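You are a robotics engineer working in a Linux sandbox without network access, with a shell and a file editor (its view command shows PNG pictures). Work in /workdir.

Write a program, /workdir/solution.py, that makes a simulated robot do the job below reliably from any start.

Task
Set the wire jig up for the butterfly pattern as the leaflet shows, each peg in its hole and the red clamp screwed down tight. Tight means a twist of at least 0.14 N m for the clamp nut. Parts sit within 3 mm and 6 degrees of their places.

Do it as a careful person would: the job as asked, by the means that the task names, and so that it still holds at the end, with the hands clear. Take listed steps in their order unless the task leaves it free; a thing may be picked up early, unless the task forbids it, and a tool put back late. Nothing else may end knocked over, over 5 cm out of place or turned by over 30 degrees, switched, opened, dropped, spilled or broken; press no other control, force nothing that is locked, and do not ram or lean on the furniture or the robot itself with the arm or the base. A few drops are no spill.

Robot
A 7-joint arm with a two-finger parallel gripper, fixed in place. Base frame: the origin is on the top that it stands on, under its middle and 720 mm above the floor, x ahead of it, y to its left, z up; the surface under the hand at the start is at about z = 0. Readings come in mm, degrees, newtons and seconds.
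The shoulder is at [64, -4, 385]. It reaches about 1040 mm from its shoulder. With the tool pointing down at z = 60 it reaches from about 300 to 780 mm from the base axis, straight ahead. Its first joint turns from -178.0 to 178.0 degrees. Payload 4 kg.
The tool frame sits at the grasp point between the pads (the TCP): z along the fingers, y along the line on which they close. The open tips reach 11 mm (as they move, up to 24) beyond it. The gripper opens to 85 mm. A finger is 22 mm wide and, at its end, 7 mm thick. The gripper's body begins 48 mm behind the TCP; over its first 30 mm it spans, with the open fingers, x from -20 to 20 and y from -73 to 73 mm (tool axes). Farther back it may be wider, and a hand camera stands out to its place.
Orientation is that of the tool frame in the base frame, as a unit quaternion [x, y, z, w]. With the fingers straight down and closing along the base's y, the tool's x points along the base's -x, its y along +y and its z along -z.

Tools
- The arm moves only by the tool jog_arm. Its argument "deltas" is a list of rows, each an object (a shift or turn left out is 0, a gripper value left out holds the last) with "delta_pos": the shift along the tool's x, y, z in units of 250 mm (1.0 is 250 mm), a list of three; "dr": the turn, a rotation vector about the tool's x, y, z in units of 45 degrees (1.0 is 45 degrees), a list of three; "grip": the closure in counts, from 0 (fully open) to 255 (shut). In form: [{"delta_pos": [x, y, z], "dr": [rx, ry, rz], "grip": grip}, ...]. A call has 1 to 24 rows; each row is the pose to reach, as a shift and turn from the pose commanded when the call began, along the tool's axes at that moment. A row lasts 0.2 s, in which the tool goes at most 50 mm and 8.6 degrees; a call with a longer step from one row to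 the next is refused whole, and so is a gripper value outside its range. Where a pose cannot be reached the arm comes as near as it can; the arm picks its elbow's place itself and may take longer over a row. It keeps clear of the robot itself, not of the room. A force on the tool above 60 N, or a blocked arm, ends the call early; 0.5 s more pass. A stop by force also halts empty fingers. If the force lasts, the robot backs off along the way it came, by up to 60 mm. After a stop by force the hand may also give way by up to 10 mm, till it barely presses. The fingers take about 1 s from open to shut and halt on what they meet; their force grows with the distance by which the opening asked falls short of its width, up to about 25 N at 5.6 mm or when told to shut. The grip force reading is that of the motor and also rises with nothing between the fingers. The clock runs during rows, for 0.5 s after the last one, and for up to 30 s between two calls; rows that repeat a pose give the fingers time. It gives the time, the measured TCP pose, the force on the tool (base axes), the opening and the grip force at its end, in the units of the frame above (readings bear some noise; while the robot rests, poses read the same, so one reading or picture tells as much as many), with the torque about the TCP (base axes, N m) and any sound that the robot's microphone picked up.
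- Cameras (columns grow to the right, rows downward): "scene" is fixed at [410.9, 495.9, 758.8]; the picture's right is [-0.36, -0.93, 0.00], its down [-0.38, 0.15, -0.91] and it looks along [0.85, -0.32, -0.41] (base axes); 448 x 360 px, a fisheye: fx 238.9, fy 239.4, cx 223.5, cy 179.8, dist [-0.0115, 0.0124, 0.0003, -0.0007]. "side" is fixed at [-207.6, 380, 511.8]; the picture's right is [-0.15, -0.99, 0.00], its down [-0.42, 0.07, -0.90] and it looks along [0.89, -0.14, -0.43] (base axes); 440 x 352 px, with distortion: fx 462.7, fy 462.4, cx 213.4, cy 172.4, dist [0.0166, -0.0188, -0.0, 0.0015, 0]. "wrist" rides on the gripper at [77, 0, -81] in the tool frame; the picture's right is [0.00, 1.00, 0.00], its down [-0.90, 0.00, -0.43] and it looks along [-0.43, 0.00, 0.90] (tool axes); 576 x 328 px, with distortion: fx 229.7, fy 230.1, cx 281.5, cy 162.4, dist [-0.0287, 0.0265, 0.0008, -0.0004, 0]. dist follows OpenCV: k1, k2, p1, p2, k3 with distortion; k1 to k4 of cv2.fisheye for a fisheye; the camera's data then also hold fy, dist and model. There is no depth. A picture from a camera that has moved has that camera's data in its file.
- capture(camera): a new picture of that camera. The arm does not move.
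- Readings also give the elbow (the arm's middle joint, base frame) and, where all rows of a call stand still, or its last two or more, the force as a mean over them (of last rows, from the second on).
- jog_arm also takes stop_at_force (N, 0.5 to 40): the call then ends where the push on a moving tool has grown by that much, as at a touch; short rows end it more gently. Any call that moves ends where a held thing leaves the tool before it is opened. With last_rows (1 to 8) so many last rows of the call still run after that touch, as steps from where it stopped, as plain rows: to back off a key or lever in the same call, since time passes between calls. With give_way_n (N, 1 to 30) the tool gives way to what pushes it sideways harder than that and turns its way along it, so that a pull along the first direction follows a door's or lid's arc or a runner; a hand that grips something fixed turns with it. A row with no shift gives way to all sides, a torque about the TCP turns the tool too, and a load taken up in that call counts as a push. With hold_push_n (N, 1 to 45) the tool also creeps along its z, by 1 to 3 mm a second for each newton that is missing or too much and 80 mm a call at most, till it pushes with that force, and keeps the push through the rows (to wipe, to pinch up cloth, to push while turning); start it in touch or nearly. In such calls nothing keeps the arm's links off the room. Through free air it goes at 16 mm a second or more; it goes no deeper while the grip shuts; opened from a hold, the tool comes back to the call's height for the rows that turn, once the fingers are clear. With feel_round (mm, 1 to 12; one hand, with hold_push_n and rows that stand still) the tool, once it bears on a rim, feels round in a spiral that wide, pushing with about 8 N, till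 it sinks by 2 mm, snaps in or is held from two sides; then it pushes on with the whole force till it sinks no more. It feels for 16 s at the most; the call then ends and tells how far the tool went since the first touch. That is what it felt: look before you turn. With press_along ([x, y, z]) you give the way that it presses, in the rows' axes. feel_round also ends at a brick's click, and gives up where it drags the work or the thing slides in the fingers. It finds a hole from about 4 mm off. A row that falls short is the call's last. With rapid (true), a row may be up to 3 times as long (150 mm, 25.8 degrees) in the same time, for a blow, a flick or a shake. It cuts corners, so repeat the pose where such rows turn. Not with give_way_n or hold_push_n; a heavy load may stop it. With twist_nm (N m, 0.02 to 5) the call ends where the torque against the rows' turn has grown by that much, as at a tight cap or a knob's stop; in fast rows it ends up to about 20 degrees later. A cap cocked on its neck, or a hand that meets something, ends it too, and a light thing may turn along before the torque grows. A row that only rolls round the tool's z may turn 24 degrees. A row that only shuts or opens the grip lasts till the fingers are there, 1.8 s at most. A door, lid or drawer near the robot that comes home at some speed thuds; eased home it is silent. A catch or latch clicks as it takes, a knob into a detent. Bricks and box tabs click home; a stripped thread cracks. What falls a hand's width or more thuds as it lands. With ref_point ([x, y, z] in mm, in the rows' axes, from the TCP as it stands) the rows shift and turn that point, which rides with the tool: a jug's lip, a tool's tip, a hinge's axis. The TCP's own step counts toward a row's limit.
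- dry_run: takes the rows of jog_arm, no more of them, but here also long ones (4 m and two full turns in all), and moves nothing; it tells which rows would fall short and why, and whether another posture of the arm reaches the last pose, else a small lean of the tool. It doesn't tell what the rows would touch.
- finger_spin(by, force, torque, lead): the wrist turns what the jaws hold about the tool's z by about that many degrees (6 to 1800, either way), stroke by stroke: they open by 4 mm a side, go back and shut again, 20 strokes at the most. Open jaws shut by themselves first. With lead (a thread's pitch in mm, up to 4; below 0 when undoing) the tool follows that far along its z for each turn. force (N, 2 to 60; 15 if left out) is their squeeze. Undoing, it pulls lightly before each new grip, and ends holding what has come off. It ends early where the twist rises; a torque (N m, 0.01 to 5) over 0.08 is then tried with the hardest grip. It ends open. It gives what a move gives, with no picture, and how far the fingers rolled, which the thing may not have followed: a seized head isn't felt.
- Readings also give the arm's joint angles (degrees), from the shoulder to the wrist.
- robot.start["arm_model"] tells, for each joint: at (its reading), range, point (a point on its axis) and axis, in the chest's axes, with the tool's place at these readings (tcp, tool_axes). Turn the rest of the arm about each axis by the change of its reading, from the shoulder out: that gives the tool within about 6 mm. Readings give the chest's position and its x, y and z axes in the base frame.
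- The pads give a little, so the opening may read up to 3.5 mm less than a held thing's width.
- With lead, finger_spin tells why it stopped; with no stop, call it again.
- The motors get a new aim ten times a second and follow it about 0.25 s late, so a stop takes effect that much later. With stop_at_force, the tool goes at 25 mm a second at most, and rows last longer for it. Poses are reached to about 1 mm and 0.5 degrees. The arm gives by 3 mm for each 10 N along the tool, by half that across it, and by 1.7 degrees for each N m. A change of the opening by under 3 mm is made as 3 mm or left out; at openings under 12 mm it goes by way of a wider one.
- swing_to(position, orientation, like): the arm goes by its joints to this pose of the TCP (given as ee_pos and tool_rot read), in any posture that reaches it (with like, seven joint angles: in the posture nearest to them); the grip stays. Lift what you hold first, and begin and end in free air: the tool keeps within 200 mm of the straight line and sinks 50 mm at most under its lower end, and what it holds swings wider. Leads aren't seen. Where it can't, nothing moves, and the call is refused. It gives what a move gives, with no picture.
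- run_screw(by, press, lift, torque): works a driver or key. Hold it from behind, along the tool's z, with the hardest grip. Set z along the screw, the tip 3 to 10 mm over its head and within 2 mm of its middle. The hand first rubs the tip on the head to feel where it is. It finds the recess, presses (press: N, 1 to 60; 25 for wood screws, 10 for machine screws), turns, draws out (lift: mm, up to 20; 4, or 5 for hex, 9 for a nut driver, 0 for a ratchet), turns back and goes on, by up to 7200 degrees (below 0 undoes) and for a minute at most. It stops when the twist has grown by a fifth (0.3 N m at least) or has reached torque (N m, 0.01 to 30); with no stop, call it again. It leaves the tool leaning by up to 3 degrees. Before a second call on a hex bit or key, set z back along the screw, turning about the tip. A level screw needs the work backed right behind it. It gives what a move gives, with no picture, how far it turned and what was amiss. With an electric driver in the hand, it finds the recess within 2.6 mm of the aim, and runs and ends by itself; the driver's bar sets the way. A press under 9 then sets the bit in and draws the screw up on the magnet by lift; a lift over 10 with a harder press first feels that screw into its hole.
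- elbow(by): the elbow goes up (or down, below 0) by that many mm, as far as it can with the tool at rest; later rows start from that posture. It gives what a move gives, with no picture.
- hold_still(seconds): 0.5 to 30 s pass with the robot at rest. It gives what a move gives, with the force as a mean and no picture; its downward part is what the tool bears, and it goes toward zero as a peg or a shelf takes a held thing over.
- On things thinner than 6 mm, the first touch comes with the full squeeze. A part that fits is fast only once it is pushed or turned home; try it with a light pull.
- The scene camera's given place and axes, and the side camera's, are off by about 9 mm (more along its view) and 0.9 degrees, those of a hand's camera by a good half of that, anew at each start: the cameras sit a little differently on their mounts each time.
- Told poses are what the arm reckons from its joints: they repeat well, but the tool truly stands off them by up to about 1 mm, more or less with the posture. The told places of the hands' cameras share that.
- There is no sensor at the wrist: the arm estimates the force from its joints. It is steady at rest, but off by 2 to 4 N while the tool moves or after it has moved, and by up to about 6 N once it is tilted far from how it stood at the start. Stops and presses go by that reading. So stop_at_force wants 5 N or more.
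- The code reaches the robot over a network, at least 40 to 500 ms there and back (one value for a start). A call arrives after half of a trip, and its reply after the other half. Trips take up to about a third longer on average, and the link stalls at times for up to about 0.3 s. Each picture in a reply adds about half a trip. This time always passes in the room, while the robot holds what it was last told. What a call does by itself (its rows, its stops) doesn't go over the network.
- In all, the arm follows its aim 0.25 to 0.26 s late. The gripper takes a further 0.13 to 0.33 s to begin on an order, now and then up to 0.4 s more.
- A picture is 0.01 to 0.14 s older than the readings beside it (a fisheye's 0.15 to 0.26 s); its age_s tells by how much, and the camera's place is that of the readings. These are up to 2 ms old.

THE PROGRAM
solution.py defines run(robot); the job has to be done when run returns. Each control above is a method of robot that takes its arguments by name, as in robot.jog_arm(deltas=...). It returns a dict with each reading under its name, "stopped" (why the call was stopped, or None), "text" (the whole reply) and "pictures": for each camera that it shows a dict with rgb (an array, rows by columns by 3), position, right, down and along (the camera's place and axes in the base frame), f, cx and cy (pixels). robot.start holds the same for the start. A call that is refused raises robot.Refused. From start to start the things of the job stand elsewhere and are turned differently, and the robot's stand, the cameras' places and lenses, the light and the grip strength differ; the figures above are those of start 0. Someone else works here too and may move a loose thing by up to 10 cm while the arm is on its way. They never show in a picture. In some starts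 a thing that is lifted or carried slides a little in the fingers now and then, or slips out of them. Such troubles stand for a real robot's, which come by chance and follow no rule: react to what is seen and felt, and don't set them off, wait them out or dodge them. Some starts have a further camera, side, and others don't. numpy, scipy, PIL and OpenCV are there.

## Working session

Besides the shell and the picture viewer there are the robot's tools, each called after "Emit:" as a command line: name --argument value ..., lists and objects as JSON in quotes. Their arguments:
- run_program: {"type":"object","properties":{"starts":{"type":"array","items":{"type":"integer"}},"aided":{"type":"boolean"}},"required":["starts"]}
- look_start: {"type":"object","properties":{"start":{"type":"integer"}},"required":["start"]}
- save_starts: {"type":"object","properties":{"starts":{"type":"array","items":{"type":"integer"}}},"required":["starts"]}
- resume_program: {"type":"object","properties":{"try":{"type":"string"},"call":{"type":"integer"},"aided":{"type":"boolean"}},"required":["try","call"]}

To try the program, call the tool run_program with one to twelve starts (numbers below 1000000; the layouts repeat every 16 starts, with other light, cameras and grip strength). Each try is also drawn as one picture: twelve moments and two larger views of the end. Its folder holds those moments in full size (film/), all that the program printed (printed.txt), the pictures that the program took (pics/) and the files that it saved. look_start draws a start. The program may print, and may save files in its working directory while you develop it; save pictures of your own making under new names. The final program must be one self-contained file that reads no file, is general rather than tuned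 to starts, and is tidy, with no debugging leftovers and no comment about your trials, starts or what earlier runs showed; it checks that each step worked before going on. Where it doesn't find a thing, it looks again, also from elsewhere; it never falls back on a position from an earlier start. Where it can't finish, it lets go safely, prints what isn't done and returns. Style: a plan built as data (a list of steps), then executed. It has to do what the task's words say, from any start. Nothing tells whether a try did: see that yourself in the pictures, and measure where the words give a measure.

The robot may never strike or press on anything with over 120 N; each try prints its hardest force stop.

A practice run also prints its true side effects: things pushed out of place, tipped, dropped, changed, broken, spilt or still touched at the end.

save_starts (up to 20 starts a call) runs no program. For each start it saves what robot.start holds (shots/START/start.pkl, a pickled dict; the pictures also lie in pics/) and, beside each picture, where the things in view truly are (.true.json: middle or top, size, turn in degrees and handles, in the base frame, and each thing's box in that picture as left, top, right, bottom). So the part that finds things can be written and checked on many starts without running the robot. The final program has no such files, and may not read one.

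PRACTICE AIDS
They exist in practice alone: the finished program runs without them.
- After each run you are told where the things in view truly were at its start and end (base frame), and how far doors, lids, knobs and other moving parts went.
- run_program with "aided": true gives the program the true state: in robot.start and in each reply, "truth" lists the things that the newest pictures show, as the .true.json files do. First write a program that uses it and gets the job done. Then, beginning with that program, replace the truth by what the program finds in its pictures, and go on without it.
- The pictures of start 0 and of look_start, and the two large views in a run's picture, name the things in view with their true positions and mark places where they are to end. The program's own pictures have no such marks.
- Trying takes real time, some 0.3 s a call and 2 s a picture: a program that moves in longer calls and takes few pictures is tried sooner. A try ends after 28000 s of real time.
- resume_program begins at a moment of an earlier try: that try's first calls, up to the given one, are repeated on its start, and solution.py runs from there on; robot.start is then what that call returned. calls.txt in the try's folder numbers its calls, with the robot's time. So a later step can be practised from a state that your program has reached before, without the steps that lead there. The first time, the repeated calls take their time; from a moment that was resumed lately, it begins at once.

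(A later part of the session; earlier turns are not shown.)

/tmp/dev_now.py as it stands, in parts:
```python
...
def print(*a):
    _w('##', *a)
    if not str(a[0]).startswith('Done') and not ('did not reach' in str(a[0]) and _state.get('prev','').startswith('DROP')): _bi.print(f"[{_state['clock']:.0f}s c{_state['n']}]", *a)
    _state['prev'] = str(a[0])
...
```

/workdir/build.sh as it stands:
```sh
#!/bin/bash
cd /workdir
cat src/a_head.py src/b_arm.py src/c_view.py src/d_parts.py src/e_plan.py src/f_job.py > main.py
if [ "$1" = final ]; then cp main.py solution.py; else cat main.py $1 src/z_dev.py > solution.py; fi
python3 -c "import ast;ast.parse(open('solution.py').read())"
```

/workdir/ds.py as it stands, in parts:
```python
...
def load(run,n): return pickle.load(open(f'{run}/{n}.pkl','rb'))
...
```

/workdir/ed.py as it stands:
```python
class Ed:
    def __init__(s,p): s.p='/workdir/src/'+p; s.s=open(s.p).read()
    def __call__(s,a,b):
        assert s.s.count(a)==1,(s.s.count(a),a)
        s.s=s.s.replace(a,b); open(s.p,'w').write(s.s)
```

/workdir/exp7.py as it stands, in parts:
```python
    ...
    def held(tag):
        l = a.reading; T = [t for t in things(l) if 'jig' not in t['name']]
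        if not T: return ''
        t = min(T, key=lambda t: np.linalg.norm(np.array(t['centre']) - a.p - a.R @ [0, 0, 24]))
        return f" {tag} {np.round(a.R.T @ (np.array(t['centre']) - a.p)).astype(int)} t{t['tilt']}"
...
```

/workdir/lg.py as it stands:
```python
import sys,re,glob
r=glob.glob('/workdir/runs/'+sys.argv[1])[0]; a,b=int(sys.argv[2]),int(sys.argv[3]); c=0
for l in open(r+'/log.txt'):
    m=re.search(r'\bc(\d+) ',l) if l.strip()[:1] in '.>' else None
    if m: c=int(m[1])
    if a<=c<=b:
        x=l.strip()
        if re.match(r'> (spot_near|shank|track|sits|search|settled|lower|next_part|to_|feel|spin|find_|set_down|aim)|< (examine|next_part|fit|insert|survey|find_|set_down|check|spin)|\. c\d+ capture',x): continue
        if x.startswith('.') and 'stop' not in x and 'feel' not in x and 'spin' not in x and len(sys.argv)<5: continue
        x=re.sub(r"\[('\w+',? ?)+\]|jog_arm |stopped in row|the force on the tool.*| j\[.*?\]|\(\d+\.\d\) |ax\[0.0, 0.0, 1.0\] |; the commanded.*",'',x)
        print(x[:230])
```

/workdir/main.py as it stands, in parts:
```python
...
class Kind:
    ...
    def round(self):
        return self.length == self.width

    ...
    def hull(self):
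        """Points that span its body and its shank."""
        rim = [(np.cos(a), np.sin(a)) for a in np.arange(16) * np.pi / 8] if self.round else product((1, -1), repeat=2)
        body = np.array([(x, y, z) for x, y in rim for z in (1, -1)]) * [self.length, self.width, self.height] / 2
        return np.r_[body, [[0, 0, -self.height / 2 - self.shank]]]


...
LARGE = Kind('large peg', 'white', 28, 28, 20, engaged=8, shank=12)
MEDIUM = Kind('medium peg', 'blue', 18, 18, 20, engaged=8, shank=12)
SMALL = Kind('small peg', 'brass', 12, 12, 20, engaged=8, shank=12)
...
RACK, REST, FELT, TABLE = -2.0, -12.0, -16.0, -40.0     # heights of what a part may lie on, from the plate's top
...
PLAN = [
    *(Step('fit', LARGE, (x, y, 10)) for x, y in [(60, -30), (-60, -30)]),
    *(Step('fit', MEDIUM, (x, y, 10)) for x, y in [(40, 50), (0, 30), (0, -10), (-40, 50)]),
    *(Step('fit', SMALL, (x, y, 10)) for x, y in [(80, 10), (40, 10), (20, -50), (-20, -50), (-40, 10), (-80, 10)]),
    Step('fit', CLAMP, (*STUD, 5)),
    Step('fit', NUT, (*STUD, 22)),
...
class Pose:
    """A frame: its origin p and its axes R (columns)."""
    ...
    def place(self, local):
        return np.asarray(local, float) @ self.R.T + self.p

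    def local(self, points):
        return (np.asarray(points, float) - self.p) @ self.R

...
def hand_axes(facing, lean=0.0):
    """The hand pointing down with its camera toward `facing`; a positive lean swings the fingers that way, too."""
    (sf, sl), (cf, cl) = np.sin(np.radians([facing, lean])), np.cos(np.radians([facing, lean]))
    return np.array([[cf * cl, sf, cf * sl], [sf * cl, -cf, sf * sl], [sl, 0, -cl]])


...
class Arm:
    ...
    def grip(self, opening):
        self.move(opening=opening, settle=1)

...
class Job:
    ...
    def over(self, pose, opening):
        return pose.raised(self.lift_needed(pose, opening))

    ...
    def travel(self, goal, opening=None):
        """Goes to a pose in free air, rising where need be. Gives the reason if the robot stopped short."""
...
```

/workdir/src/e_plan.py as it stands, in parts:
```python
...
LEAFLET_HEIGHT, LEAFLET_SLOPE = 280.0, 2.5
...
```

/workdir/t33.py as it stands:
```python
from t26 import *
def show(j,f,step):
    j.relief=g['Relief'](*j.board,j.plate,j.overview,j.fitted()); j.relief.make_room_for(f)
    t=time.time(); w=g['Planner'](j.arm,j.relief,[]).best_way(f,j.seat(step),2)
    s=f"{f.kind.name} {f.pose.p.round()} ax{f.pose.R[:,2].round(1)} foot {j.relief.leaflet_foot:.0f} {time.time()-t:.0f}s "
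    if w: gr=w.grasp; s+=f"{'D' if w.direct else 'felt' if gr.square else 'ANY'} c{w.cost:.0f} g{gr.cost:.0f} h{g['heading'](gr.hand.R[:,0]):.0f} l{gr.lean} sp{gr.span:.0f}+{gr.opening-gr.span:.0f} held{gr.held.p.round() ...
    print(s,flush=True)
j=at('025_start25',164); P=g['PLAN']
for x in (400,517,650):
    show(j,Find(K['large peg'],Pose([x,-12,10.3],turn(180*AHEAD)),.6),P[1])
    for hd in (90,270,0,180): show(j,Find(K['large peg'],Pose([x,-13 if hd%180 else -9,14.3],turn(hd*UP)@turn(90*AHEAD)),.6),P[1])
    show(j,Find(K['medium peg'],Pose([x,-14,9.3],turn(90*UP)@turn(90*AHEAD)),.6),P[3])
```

```bash
cd /workdir && cat > e4.py <<'E'
from ed import Ed
e=Ed('e_plan.py')
e('LEAFLET_HEIGHT, LEAFLET_SLOPE = 280.0, 2.5','LEAFLET_HEIGHT, LEAFLET_DEPTH = 280.0, 112.0')
e('self.board, self.leaflet_foot = board, -half[1]','self.board, self.half = board, half\n        self.table, self.leaflet_foot = plate.p[2] + TABLE, 0.0')
e('''    def leaflet(self, points):
        """The height of the leaflet at the points. It leans back from the board's edge opposite the stud."""
        behind = self.leaflet_foot - self.board.local(points)[..., 1]
        return self.board.p[2] + TABLE - FELT + np.clip(LEAFLET_SLOPE * behind, 0, LEAFLET_HEIGHT)

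    def make_room_for(self, find):
        """Sets the leaflet as far back as a part that lies at its foot shows it to be."""
        body = find.pose.place(find.kind.hull[:-1])
        self.leaflet_foot -= max(0, np.max(self.leaflet(body) - body[:, 2]) - 1) / LEAFLET_SLOPE
''','''    def behind(self, points):
        """How far points lie beyond the felt's edge opposite the stud."""
        return -self.half[1] - self.board.local(points)[..., 1]

    def leaflet(self, points):
        """The height of the leaflet, which leans back behind the board, at the points."""
        return self.table + np.interp(self.behind(points), (self.leaflet_foot, LEAFLET_DEPTH), (0, LEAFLET_HEIGHT))

    def make_room_for(self, find):
        """Sets the leaflet's foot as far back as a part that lies before it shows it to be."""
        body = find.pose.place(find.kind.hull[:-1])
        self.leaflet_foot = max(0, *self.behind(body) - (body[:, 2] - self.table) * LEAFLET_DEPTH / LEAFLET_HEIGHT)
''')
E
python3 e4.py && ./build.sh && python3 t33.py; cat > x5.py <<'E'
# drops each large peg (and one medium) into the gap behind the board, then ends the job early
import random as _rnd
del PLAN[3:]
_dropped=set(); _aim=Job.aim
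def _aim2(self, step, held, axes):
    if self.load and step not in _dropped and step.kind is LARGE:
        _dropped.add(step); rnd=_rnd.Random(str(self.robot.start['pictures']['wrist']['rgb'].sum())+str(step)); arm=self.arm
        spot=self.board[0].place([rnd.uniform(-150,150),-self.board[1][1]-12,0])
        R=hand_axes(90+rnd.uniform(-10,10),-25); p=self.over(Pose(spot-R@self.load[1].held.p,R),50)
        self.travel(p); arm.grip(min(85,self.load[1].span+10)); arm.grip(0)
        print(f'DROP {step.kind.name} at',np.round(self.plate.local(arm.pose.p)))
        return None
    return _aim(self, step, held, axes)
Job.aim=_aim2
Job.wanted=lambda self,kind: {LARGE:2,MEDIUM:4,SMALL:6}.get(kind,1)-sum(s.kind==kind for s in self.done)
E
./build.sh x5.py
```

```text
large peg [400. -12.  10.] ax[ 0. -0. -1.] foot 36 5s felt c117 g92 h90 l-40 sp28+14 held[10.  0. 22.] pl50
large peg [400. -13.  14.] ax[ 1. -0.  0.] foot 33 3s felt c202 g93 h90 l-20 sp32+14 held[ 4.  6. 21.] pl-20
large peg [400. -13.  14.] ax[-1.  0.  0.] foot 33 4s felt c202 g93 h90 l-20 sp32+14 held[ 4. -6. 21.] pl-20
large peg [400.  -9.  14.] ax[ 0. -1.  0.] foot 29 3s felt c219 g111 h90 l-15 sp28+14 held[ 3.  0. 22.] pl-15
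large peg [400.  -9.  14.] ax[0. 1. 0.] foot 29 4s felt c229 g111 h90 l-15 sp28+14 held[ 3.  0. 22.] pl-15
medium peg [400. -14.   9.] ax[ 1. -0.  0.] foot 30 4s felt c356 g237 h90 l-20 sp32+14 held[ 0.  6. 22.] pl-20
large peg [517. -12.  10.] ax[ 0. -0. -1.] foot 36 7s felt c134 g108 h90 l-35 sp28+14 held[ 8.  0. 24.] pl55
large peg [517. -13.  14.] ax[ 1. -0.  0.] foot 33 4s felt c195 g87 h90 l-15 sp32+14 held[ 1.  6. 19.] pl-15
large peg [517. -13.  14.] ax[-1.  0.  0.] foot 33 4s felt c193 g87 h90 l-15 sp32+14 held[ 1. -6. 19.] pl-15
large peg [517.  -9.  14.] ax[ 0. -1.  0.] foot 29 4s felt c202 g95 h90 l-15 sp28+14 held[ 3.  0. 22.] pl-15
large peg [517.  -9.  14.] ax[0. 1. 0.] foot 29 4s felt c213 g95 h90 l-15 sp28+14 held[ 3.  0. 22.] pl-15
medium peg [517. -14.   9.] ax[ 1. -0.  0.] foot 30 5s felt c356 g237 h90 l-20 sp32+14 held[ 0.  6. 22.] pl-20
large peg [650. -12.  10.] ax[ 0. -0. -1.] foot 36 8s felt c123 g98 h90 l-40 sp28+14 held[10.  0. 22.] pl50
large peg [650. -13.  14.] ax[ 1. -0.  0.] foot 33 4s felt c195 g87 h90 l-15 sp32+14 held[ 1.  6. 19.] pl-15
large peg [650. -13.  14.] ax[-1.  0.  0.] foot 33 4s felt c193 g87 h90 l-15 sp32+14 held[ 1. -6. 19.] pl-15
large peg [650.  -9.  14.] ax[ 0. -1.  0.] foot 29 4s felt c202 g95 h90 l-15 sp28+14 held[ 3.  0. 22.] pl-15
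large peg [650.  -9.  14.] ax[0. 1. 0.] foot 29 4s felt c213 g95 h90 l-15 sp28+14 held[ 3.  0. 22.] pl-15
medium peg [650. -14.   9.] ax[ 1. -0.  0.] foot 31 5s felt c356 g237 h90 l-20 sp32+14 held[ 0.  6. 22.] pl-20
```

Emit:
run_program --starts '[25,31,21,18]' --aided true

```text
start 25: the program ran to its end; ended at 538 s after 268 calls; force stops 0; side effects: none; picture: runs/026_start25/film.png
truly, at the start (base frame, mm): large peg middle [705.0, 140.0, 42.0], turned -180.0 degrees; large peg middle [305.0, 140.0, 42.0], turned -180.0 degrees; medium peg middle [763.0, 140.0, 42.0], turned -180.0 degrees; medium peg middle [363.0, 140.0, 42.0], turned -180.0 degrees; medium peg middle [705.0, 198.0, 42.0], turned -180.0 degrees; medium peg middle [305.0, 198.0, 42.0], turned -180.0 degrees; small peg middle [763.0, 198.0, 42.0], turned 180.0 degrees; small peg middle [363.0, 198.0, 42.0], turned 180.0 degrees; small peg middle [705.0, 256.0, 42.0], turned 180.0 degrees; small peg middle [305.0, 256.0, 42.0], turned 180.0 degrees; small peg middle [763.0, 256.0, 42.0], turned 180.0 degrees; small peg middle [363.0, 256.0, 42.0], turned 180.0 degrees; wire clamp middle [734.0, 68.0, 34.0], turned 180.0 degrees; clamp nut middle [334.0, 68.0, 34.0], turned 180.0 degrees; wire jig plate middle [534.0, 173.0, 43.0], turned 180.0 degrees; wire jig project board middle [534.0, 153.0, 19.0], turned 180.0 degrees
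truly, at the end (base frame, mm): large peg middle [594.0, 129.0, 44.0], turned 161.0 degrees; large peg middle [474.0, 129.0, 44.0], turned -128.0 degrees; medium peg middle [574.0, 209.0, 44.0], turned -180.0 degrees; medium peg middle [363.0, 140.0, 42.0], turned -180.0 degrees; medium peg middle [705.0, 198.0, 42.0], turned -180.0 degrees; medium peg middle [305.0, 198.0, 42.0], turned -180.0 degrees; small peg middle [763.0, 198.0, 42.0], turned 180.0 degrees; small peg middle [363.0, 198.0, 42.0], turned -180.0 degrees; small peg middle [705.0, 256.0, 42.0], turned 180.0 degrees; small peg middle [305.0, 256.0, 42.0], turned -180.0 degrees; small peg middle [763.0, 256.0, 42.0], turned 180.0 degrees; small peg middle [363.0, 256.0, 42.0], turned -180.0 degrees; wire clamp middle [734.0, 68.0, 34.0], turned -180.0 degrees; clamp nut middle [334.0, 68.0, 34.0], turned -180.0 degrees; wire jig plate middle [534.0, 173.0, 43.0], turned -180.0 degrees; wire jig project board middle [534.0, 153.0, 19.0], turned -180.0 degrees
[126s c58] DROP large peg at [-123. -153.   68.]
[177s c85] Laying the large peg on the felt for a better grip.
[268s c131] DROP large peg at [ -84. -152.   71.]
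[309s c152] The large peg did not come up in the hand.
[360s c178] Laying the large peg on the felt for a better grip.
[410s c200] Laying the large peg on the felt for a better grip.
[538s c268] The butterfly pattern is set up and the clamp is tight.
felt 0

start 31: the program ran to its end; ended at 493 s after 275 calls; force stops 0; side effects: none; picture: runs/026_start31/film.png
truly, at the start (base frame, mm): large peg middle [705.0, 140.0, 42.0], turned -180.0 degrees; large peg middle [305.0, 140.0, 42.0], turned -180.0 degrees; medium peg middle [763.0, 140.0, 42.0], turned -180.0 degrees; medium peg middle [363.0, 140.0, 42.0], turned -180.0 degrees; medium peg middle [705.0, 198.0, 42.0], turned -180.0 degrees; medium peg middle [305.0, 198.0, 42.0], turned -180.0 degrees; small peg middle [763.0, 198.0, 42.0], turned 180.0 degrees; small peg middle [363.0, 198.0, 42.0], turned 180.0 degrees; small peg middle [705.0, 256.0, 42.0], turned 180.0 degrees; small peg middle [305.0, 256.0, 42.0], turned 180.0 degrees; small peg middle [763.0, 256.0, 42.0], turned 180.0 degrees; small peg middle [363.0, 256.0, 42.0], turned 180.0 degrees; wire clamp middle [734.0, 68.0, 34.0], turned 180.0 degrees; clamp nut middle [334.0, 68.0, 34.0], turned 180.0 degrees; wire jig plate middle [534.0, 173.0, 43.0], turned 180.0 degrees; wire jig project board middle [534.0, 153.0, 19.0], turned 180.0 degrees
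truly, at the end (base frame, mm): large peg middle [594.0, 129.0, 44.0], turned -119.0 degrees; large peg middle [474.0, 129.0, 44.0], turned 132.0 degrees; medium peg middle [574.0, 209.0, 44.0], turned -179.0 degrees; medium peg middle [363.0, 140.0, 42.0], turned -180.0 degrees; medium peg middle [705.0, 198.0, 42.0], turned -180.0 degrees; medium peg middle [305.0, 198.0, 42.0], turned -180.0 degrees; small peg middle [763.0, 198.0, 42.0], turned -180.0 degrees; small peg middle [363.0, 198.0, 42.0], turned -180.0 degrees; small peg middle [705.0, 256.0, 42.0], turned -180.0 degrees; small peg middle [305.0, 256.0, 42.0], turned -180.0 degrees; small peg middle [763.0, 256.0, 42.0], turned -180.0 degrees; small peg middle [363.0, 256.0, 42.0], turned -180.0 degrees; wire clamp middle [734.0, 68.0, 34.0], turned -180.0 degrees; clamp nut middle [334.0, 68.0, 34.0], turned -180.0 degrees; wire jig plate middle [534.0, 173.0, 43.0], turned -180.0 degrees; wire jig project board middle [534.0, 153.0, 19.0], turned -180.0 degrees
[108s c56] DROP large peg at [ 103. -153.   68.]
[155s c83] Laying the large peg on the felt for a better grip.
[229s c127] DROP large peg at [ -63. -153.   71.]
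[274s c153] Laying the large peg on the felt for a better grip.
[324s c177] Laying the large peg on the felt for a better grip.
[379s c203] Laying the large peg on the felt for a better grip.
[493s c275] The butterfly pattern is set up and the clamp is tight.
felt 0

start 21: the program ran to its end; ended at 293 s after 170 calls; force stops 0; side effects: none; picture: runs/026_start21/film.png
truly, at the start (base frame, mm): large peg middle [705.0, 190.0, 42.0], turned -180.0 degrees; large peg middle [305.0, 190.0, 42.0], turned -180.0 degrees; medium peg middle [763.0, 190.0, 42.0], turned -180.0 degrees; medium peg middle [363.0, 190.0, 42.0], turned -180.0 degrees; medium peg middle [705.0, 248.0, 42.0], turned -180.0 degrees; medium peg middle [305.0, 248.0, 42.0], turned -180.0 degrees; small peg middle [763.0, 248.0, 42.0], turned 180.0 degrees; small peg middle [363.0, 248.0, 42.0], turned 180.0 degrees; small peg middle [705.0, 306.0, 42.0], turned 180.0 degrees; small peg middle [305.0, 306.0, 42.0], turned 180.0 degrees; small peg middle [763.0, 306.0, 42.0], turned 180.0 degrees; small peg middle [363.0, 306.0, 42.0], turned 180.0 degrees; wire clamp middle [734.0, 118.0, 34.0], turned 180.0 degrees; clamp nut middle [334.0, 118.0, 34.0], turned 180.0 degrees; wire jig leaflet middle [569.0, -61.0, 133.0], turned 180.0 degrees; wire jig plate middle [534.0, 223.0, 43.0], turned 180.0 degrees
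truly, at the end (base frame, mm): large peg middle [594.0, 179.0, 44.0], turned -89.0 degrees; large peg middle [474.0, 179.0, 44.0], turned 118.0 degrees; medium peg middle [574.0, 259.0, 44.0], turned -165.0 degrees; medium peg middle [363.0, 190.0, 42.0], turned 180.0 degrees; medium peg middle [705.0, 248.0, 42.0], turned 180.0 degrees; medium peg middle [305.0, 248.0, 42.0], turned 180.0 degrees; small peg middle [763.0, 248.0, 42.0], turned 180.0 degrees; small peg middle [363.0, 248.0, 42.0], turned 180.0 degrees; small peg middle [705.0, 306.0, 42.0], turned 180.0 degrees; small peg middle [305.0, 306.0, 42.0], turned 180.0 degrees; small peg middle [763.0, 306.0, 42.0], turned 180.0 degrees; small peg middle [363.0, 306.0, 42.0], turned 180.0 degrees; wire clamp middle [734.0, 118.0, 34.0], turned 180.0 degrees; clamp nut middle [334.0, 118.0, 34.0], turned 180.0 degrees; wire jig plate middle [534.0, 223.0, 43.0], turned 180.0 degrees; wire jig project board middle [534.0, 203.0, 19.0], turned 180.0 degrees
[111s c58] DROP large peg at [ 101. -153.   68.]
[190s c103] DROP large peg at [ -18. -153.   70.]
[293s c170] The butterfly pattern is set up and the clamp is tight.
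felt 1

start 18: the program ran to its end; ended at 585 s after 332 calls; force stops 0; side effects: none; picture: runs/026_start18/film.png
truly, at the start (base frame, mm): large peg middle [655.0, 190.0, 42.0], turned -180.0 degrees; large peg middle [255.0, 190.0, 42.0], turned -180.0 degrees; medium peg middle [713.0, 190.0, 42.0], turned -180.0 degrees; medium peg middle [313.0, 190.0, 42.0], turned -180.0 degrees; medium peg middle [655.0, 248.0, 42.0], turned -180.0 degrees; medium peg middle [255.0, 248.0, 42.0], turned -180.0 degrees; small peg middle [713.0, 248.0, 42.0], turned 180.0 degrees; small peg middle [313.0, 248.0, 42.0], turned 180.0 degrees; small peg middle [655.0, 306.0, 42.0], turned 180.0 degrees; small peg middle [255.0, 306.0, 42.0], turned 180.0 degrees; small peg middle [713.0, 306.0, 42.0], turned 180.0 degrees; small peg middle [313.0, 306.0, 42.0], turned 180.0 degrees; wire clamp middle [684.0, 118.0, 34.0], turned 180.0 degrees; clamp nut middle [284.0, 118.0, 34.0], turned 180.0 degrees; wire jig leaflet middle [483.0, -65.0, 133.0], turned -179.0 degrees; wire jig plate middle [484.0, 223.0, 43.0], turned 180.0 degrees
truly, at the end (base frame, mm): large peg middle [544.0, 179.0, 44.0], turned -145.0 degrees; large peg middle [424.0, 179.0, 44.0], turned -152.0 degrees; medium peg middle [524.0, 259.0, 44.0], turned -166.0 degrees; medium peg middle [313.0, 190.0, 42.0], turned -180.0 degrees; medium peg middle [655.0, 248.0, 42.0], turned -180.0 degrees; medium peg middle [255.0, 248.0, 42.0], turned -180.0 degrees; small peg middle [713.0, 248.0, 42.0], turned -180.0 degrees; small peg middle [313.0, 248.0, 42.0], turned -180.0 degrees; small peg middle [655.0, 306.0, 42.0], turned -180.0 degrees; small peg middle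 [255.0, 306.0, 42.0], turned -180.0 degrees; small peg middle [713.0, 306.0, 42.0], turned -180.0 degrees; small peg middle [313.0, 306.0, 42.0], turned -180.0 degrees; wire clamp middle [684.0, 118.0, 34.0], turned -180.0 degrees; clamp nut middle [284.0, 118.0, 34.0], turned -180.0 degrees; wire jig plate middle [484.0, 223.0, 43.0], turned -180.0 degrees; wire jig project board middle [484.0, 203.0, 19.0], turned -180.0 degrees
[102s c55] DROP large peg at [ 114. -153.   68.]
[144s c79] The large peg did not come up in the hand.
[178s c98] The large peg did not come up in the hand.
[222s c123] Laying the large peg on the felt for a better grip.
[304s c169] DROP large peg at [  31. -153.   71.]
[340s c192] The large peg did not come up in the hand.
[375s c212] The large peg did not come up in the hand.
[416s c236] Laying the large peg on the felt for a better grip.
[458s c259] Laying the large peg on the felt for a better grip.
[585s c332] The butterfly pattern is set up and the clamp is tight.
felt 1
```

```bash
cd /workdir && python3 t16.py '026_*' | cut -c1-230 | sed -E 's/([0-9]\.[0-9])[0-9]{4,}/\1/g'; python3 lg.py 026_start18 66 80 1 | cut -c1-200 | tail -14
```

```text
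runs/026_start18
    DROP large peg at [ 114. -153.   68.]
  c73 large p [95, -170, 20] ax[-1.0, -0.0, -0.0] s0.46 err [-1, 1, 0] tilt 91 | h91 l-15 sp32 o46 x4 c90 | s0.54 1.35 20.5 19.4 F
  c95 large p [106, -171, 14] ax[-1.0, 0.0, -0.0] s0.45 err [-1, 1, 0] tilt 90 | h89 l-15 sp32 o46 x4 c89 | s0.00 46.5 0.1 F
  c115 large p [106, -170, 14] ax[-1.0, 0.0, -0.0] s0.48 err [-1, 1, 0] tilt 90 | h-90 l25 sp32 o46 x-4 c105 | s0.60 -0.20 32.0 19.2 T
  c139 large p [255, -74, 38] ax[-0.7, -0.7, -0.0] s0.68 err [0, 0, 0] tilt 90 | h44 l35 sp28 o42 x3 c31 | -0.01 27.6 20.4 T
    DROP large peg at [  31. -153.   71.]
  c188 large p [7, -170, 14] ax[-1.0, 0.0, -0.0] s0.43 err [-1, 1, 0] tilt 90 | h88 l-20 sp32 o46 x4 c97 | s0.00 46.5 0.1 F
  c208 large p [7, -170, 14] ax[-1.0, -0.0, -0.0] s0.46 err [0, 1, 0] tilt 90 | h91 l-15 sp32 o46 x4 c149 | s0.00 46.5 0.0 F
  c228 large p [7, -171, 14] ax[-1.0, -0.0, -0.0] s0.45 err [-1, 1, 0] tilt 90 | h-90 l25 sp32 o46 x-4 c130 | s0.57 -0.60 32.0 19.8 T
  c253 large p [133, -105, 38] ax[-0.7, -0.7, -0.0] s0.69 err [-1, 0, 0] tilt 90 | h44 l0 sp28 o42 x0 c5 | s0.65 -0.05 28.1 19.5 T
  c275 large p [253, -73, 38] ax[-0.7, -0.7, -0.0] s0.67 err [0, 0, 0] tilt 90 | h45 l30 sp28 o42 x5 c29 | -0.27 28.1 20.1 T
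runs/026_start21
    DROP large peg at [ 101. -153.   68.]
  c76 large p [94, -170, 27] ax[-0.0, -0.6, 0.8] s0.54 err [0, 2, 0] tilt 30 | h88 l-15 sp28 o42 x1 c35 | s0.53 0.29 28.5 39.4 T
    DROP large peg at [ -18. -153.   70.]
  c119 large p [-21, -170, 28] ax[-0.0, -0.6, 0.8] s0.53 err [0, 2, 1] tilt 30 | h87 l-15 sp28 o42 x1 c41 | s0.60 0.19 27.5 39.8 T
runs/026_start25
    DROP large peg at [-123. -153.   68.]
  c77 large p [-131, -173, 17] ax[-0.3, -0.7, 0.6] s0.57 err [-1, -1, 1] tilt 47 | h90 l-20 sp32.2 o46.2 x2 c59 | s0.37 0.11 31.3 32.2 T
  c102 large p [133, -102, 41] ax[-0.7, -0.2, 0.7] s0.67 err [0, -1, 1] tilt 47 | h14 l0 sp28 o42 x4 c3 | s0.70 -0.63 27.5 31.7 T
    DROP large peg at [ -84. -152.   71.]
  c148 large p [-114, -174, 17] ax[0.4, -0.8, -0.4] s0.58 err [0, -1, 1] tilt 117 | h90 l-20 sp33.9 o47.9 x0 c58 | s0.25 48.5 0.0 F
  c170 large p [-114, -175, 17] ax[0.5, -0.8, -0.4] s0.58 err [0, -1, 0] tilt 117 | h90 l-20 sp33.6 o47.6 x4 c89 | s0.30 0.05 32.5 31.9 T
  c194 large p [142, -101, 38] ax[-0.9, -0.4, -0.0] s0.65 err [0, 0, 0] tilt 90 | h26 l0 sp28 o42 x0 c3 | s0.63 -0.13 27.5 31.7 T
  c215 large p [132, -102, 38] ax[-0.7, 0.7, -0.0] s0.65 err [-1, -1, 0] tilt 90 | h-45 l35 sp28 o42 x3 c34 | -0.49 27.5 31.8 T
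runs/026_start31
    DROP large peg at [ 103. -153.   68.]
  c75 large p [93, -173, 16] ax[-0.4, -0.7, 0.6] s0.54 err [-1, 1, 0] tilt 47 | h90 l-15 sp33.1 o47.1 x2 c55 | s0.32 -0.13 31.7 24.7 T
  c99 large p [131, -100, 40] ax[-0.6, 0.4, 0.7] s0.72 err [0, 0, 0] tilt 47 | h-30 l20 sp28 o42 x2 c20 | s0.73 -0.65 27.5 24.5 T
    DROP large peg at [ -63. -153.   71.]
  c145 large p [-67, -176, 15] ax[0.0, -0.7, -0.7] s0.53 err [-1, 0, -1] tilt 137 | h90 l-15 sp28.6 o42.6 x0 c54 | s0.44 -0.13 28.5 24.9 T
  c170 large p [121, -102, 34] ax[0.0, -0.0, -1.0] s0.70 err [0, 1, 0] tilt 180 | h90 l-50 sp28 o42 x4 c47 | -0.35 27.5 24.9 T
  c197 large p [255, -71, 38] ax[0.9, 0.5, 0.0] s0.77 err [0, 1, 0] tilt 90 | h30 l5 sp28 o37 x6 c20 | s0.70 -0.17 27.5 24.3 T
  c222 large p [138, -102, 38] ax[0.0, 1.0, -0.0] s0.72 err [0, 1, 0] tilt 90 | h-90 l45 sp28 o42 x1 c47 | -0.19 27.5 24.9 T
> by_way_of_felt t126 c73  <large peg [578.4, 39.7, 20.5] ax[-1.0, -0.01, -0.0] s0.46> P[543.9, 179.6, 49.9]h-0.2 500
< by_way_of_felt W(G(P[584.4, 41.9, 41.9]h90.6 lean-15 span32 open46 held[3.5, -6.0, 21.2] c90) put P[616.4, 101.0, 66.3]h0.0 c206 False)
< best_way W(G(P[584.4, 41.9, 41.9]h90.6 lean-15 span32 open46 held[3.5, -6.0, 21.2] c90) put P[616.4, 101.0, 66.3]h0.0 c206 False)
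> take t126 c73  <large peg [578.4, 39.7, 20.5] ax[-1.0, -0.01, -0.0] s0.46> G(P[584.4, 41.9, 41.9]h90.6 lean-15 span32 open46 held[3.5, -6.0, 21.2] c90)
. c74 t135.0 6 [] [575.7, 55.2, 119.4] F[0.3, -0.5, 0.2] w46.5 g0.1
. c75 t136.8 6 [] [580.6, 46.3, 103.5] F[1.0, -1.4, 1.1] w46.5 g0.0
. c76 t138.3 5 [] [585.4, 42.5, 96.1] F[0.9, 0.3, -0.1] w46.5 g0.0
< spot_near <large peg [578.4, 34.7, 20.5] ax[-1.0, -0.01, -0.0] s0.54>
. c78 t142.4 17  [584.3, 37.1, 43.2] F[1.5, 1.0, 1.7] w46.5 g0.1
< lower 1.35
. c79 t144.0 1 [] [584.1, 35.6, 42.2] F[1.0, -0.6, 0.5] w20.5 g19.4
< take False
## The large peg did not come up in the hand.
. c80 t145.3 1 [] [583.9, 35.5, 41.2] F[0.6, -1.2, 0.1] w42.3 g0.1
```

```bash
cd /workdir && ./build.sh final && mkdir -p old/v8 && cp src/*.py solution.py old/v8/ && awk 'length>120 {print FNR": "length}' solution.py; grep -nE "open\(|truth|pickle|import " solution.py; wc -l solution.py; diff old/v7/f_job.py src/f_job.py | grep '^>' | cut -c3- | head -70
```

```text
10:from dataclasses import dataclass
11:from functools import cache, cached_property
12:from itertools import cycle, product, takewhile
14:import cv2
15:import numpy as np
16:from scipy.ndimage import maximum_filter1d
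17:from scipy.optimize import least_squares
18:from scipy.spatial import cKDTree
19:from scipy.spatial.transform import Rotation
1047:    def into_the_open(self, find, limit):
1065:            best = self.into_the_open(find, best.cost - detour if best else HOPELESS) or best
1549 solution.py
# A look is given as twist, lean and distance; one of the survey also has its place along the board.
SURVEY_LOOKS = [(0, 5, 260, x) for x in (-200, 0, 200)] + [(70, -10, 230, x) for x in (200, 0, -200)]
    def lift_needed(self, pose, opening):
        """By how much a pose has to be raised to pass over everything on the board and over the leaflet."""
        points = pose.place(self.body_points(opening))
        return pose.raised(self.lift_needed(pose, opening))

    def route(self, goal, opening):
        """Stops on the way to a pose, each raised as far as it and its neighbours need."""
        poses = [self.arm.pose, *self.arm.path(self.arm.pose, goal)]
        lifts = maximum_filter1d([self.lift_needed(pose, opening) for pose in poses], 3)
        return [pose.raised(lift) for pose, lift in zip(poses, lifts) if lifts.max() > 4] + [goal]
        """Goes to a pose in free air, rising where need be. Gives the reason if the robot stopped short."""
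        stopped = arm.move(*self.route(goal, widest), opening=opening, stride=stride, settle=2)
            stopped = arm.move(*self.route(goal, widest), opening=opening, settle=2)
            if not self.arm.strain(hand) and not self.lift_needed(hand, opening or self.arm.opening):
        area = flat_grid(radius, min(radius, 280), 2).reshape(-1, 3)
        cells = Pose([*around[:2], self.plate.p[2]], board.R).place(area)
        cells = cells[board.local(cells)[:, 1] > -half[1] - 36]
                spotted = spot(views, kind, places, orientations, 7)
                finds += [refined(views, find) for find in spotted if find.score > 0.2]
                         for by, lean, distance, x in SURVEY_LOOKS]
            find.pose = max(find.pose, find.pose.flipped(),
                            key=lambda pose: shank_likeness(views, kind, pose) + 0.015 * pose.R[2, 2])
        """Looks closely round a point. Gives the likeliest part of a kind there or None, the others, the views."""
        """The next part of a kind to take, or None. Brings the relief round it up to date.

        A part in the gap behind the board hardly shows in a survey, so close looks there follow on one.
        """
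            self.loose += [self.guess(kind, self.board[0].place([x, -self.board[1][1], 0])) for x in (0, -190, 190)]
        hint = next(find for find in self.loose if find.kind == kind)
            self.relief.make_room_for(find)
    def guess(self, kind, point):
        """A part that may lie near a point, and has to be looked for there."""
        return Find(kind, Pose([*point[:2], self.plate.p[2]], turn(90 * AHEAD)))

        self.loose.insert(0, self.guess(kind, point))
        for attempt in range(ATTEMPTS):
            way = Planner(arm, self.relief, self.failed).best_way(find, self.seat(step), attempt)
```

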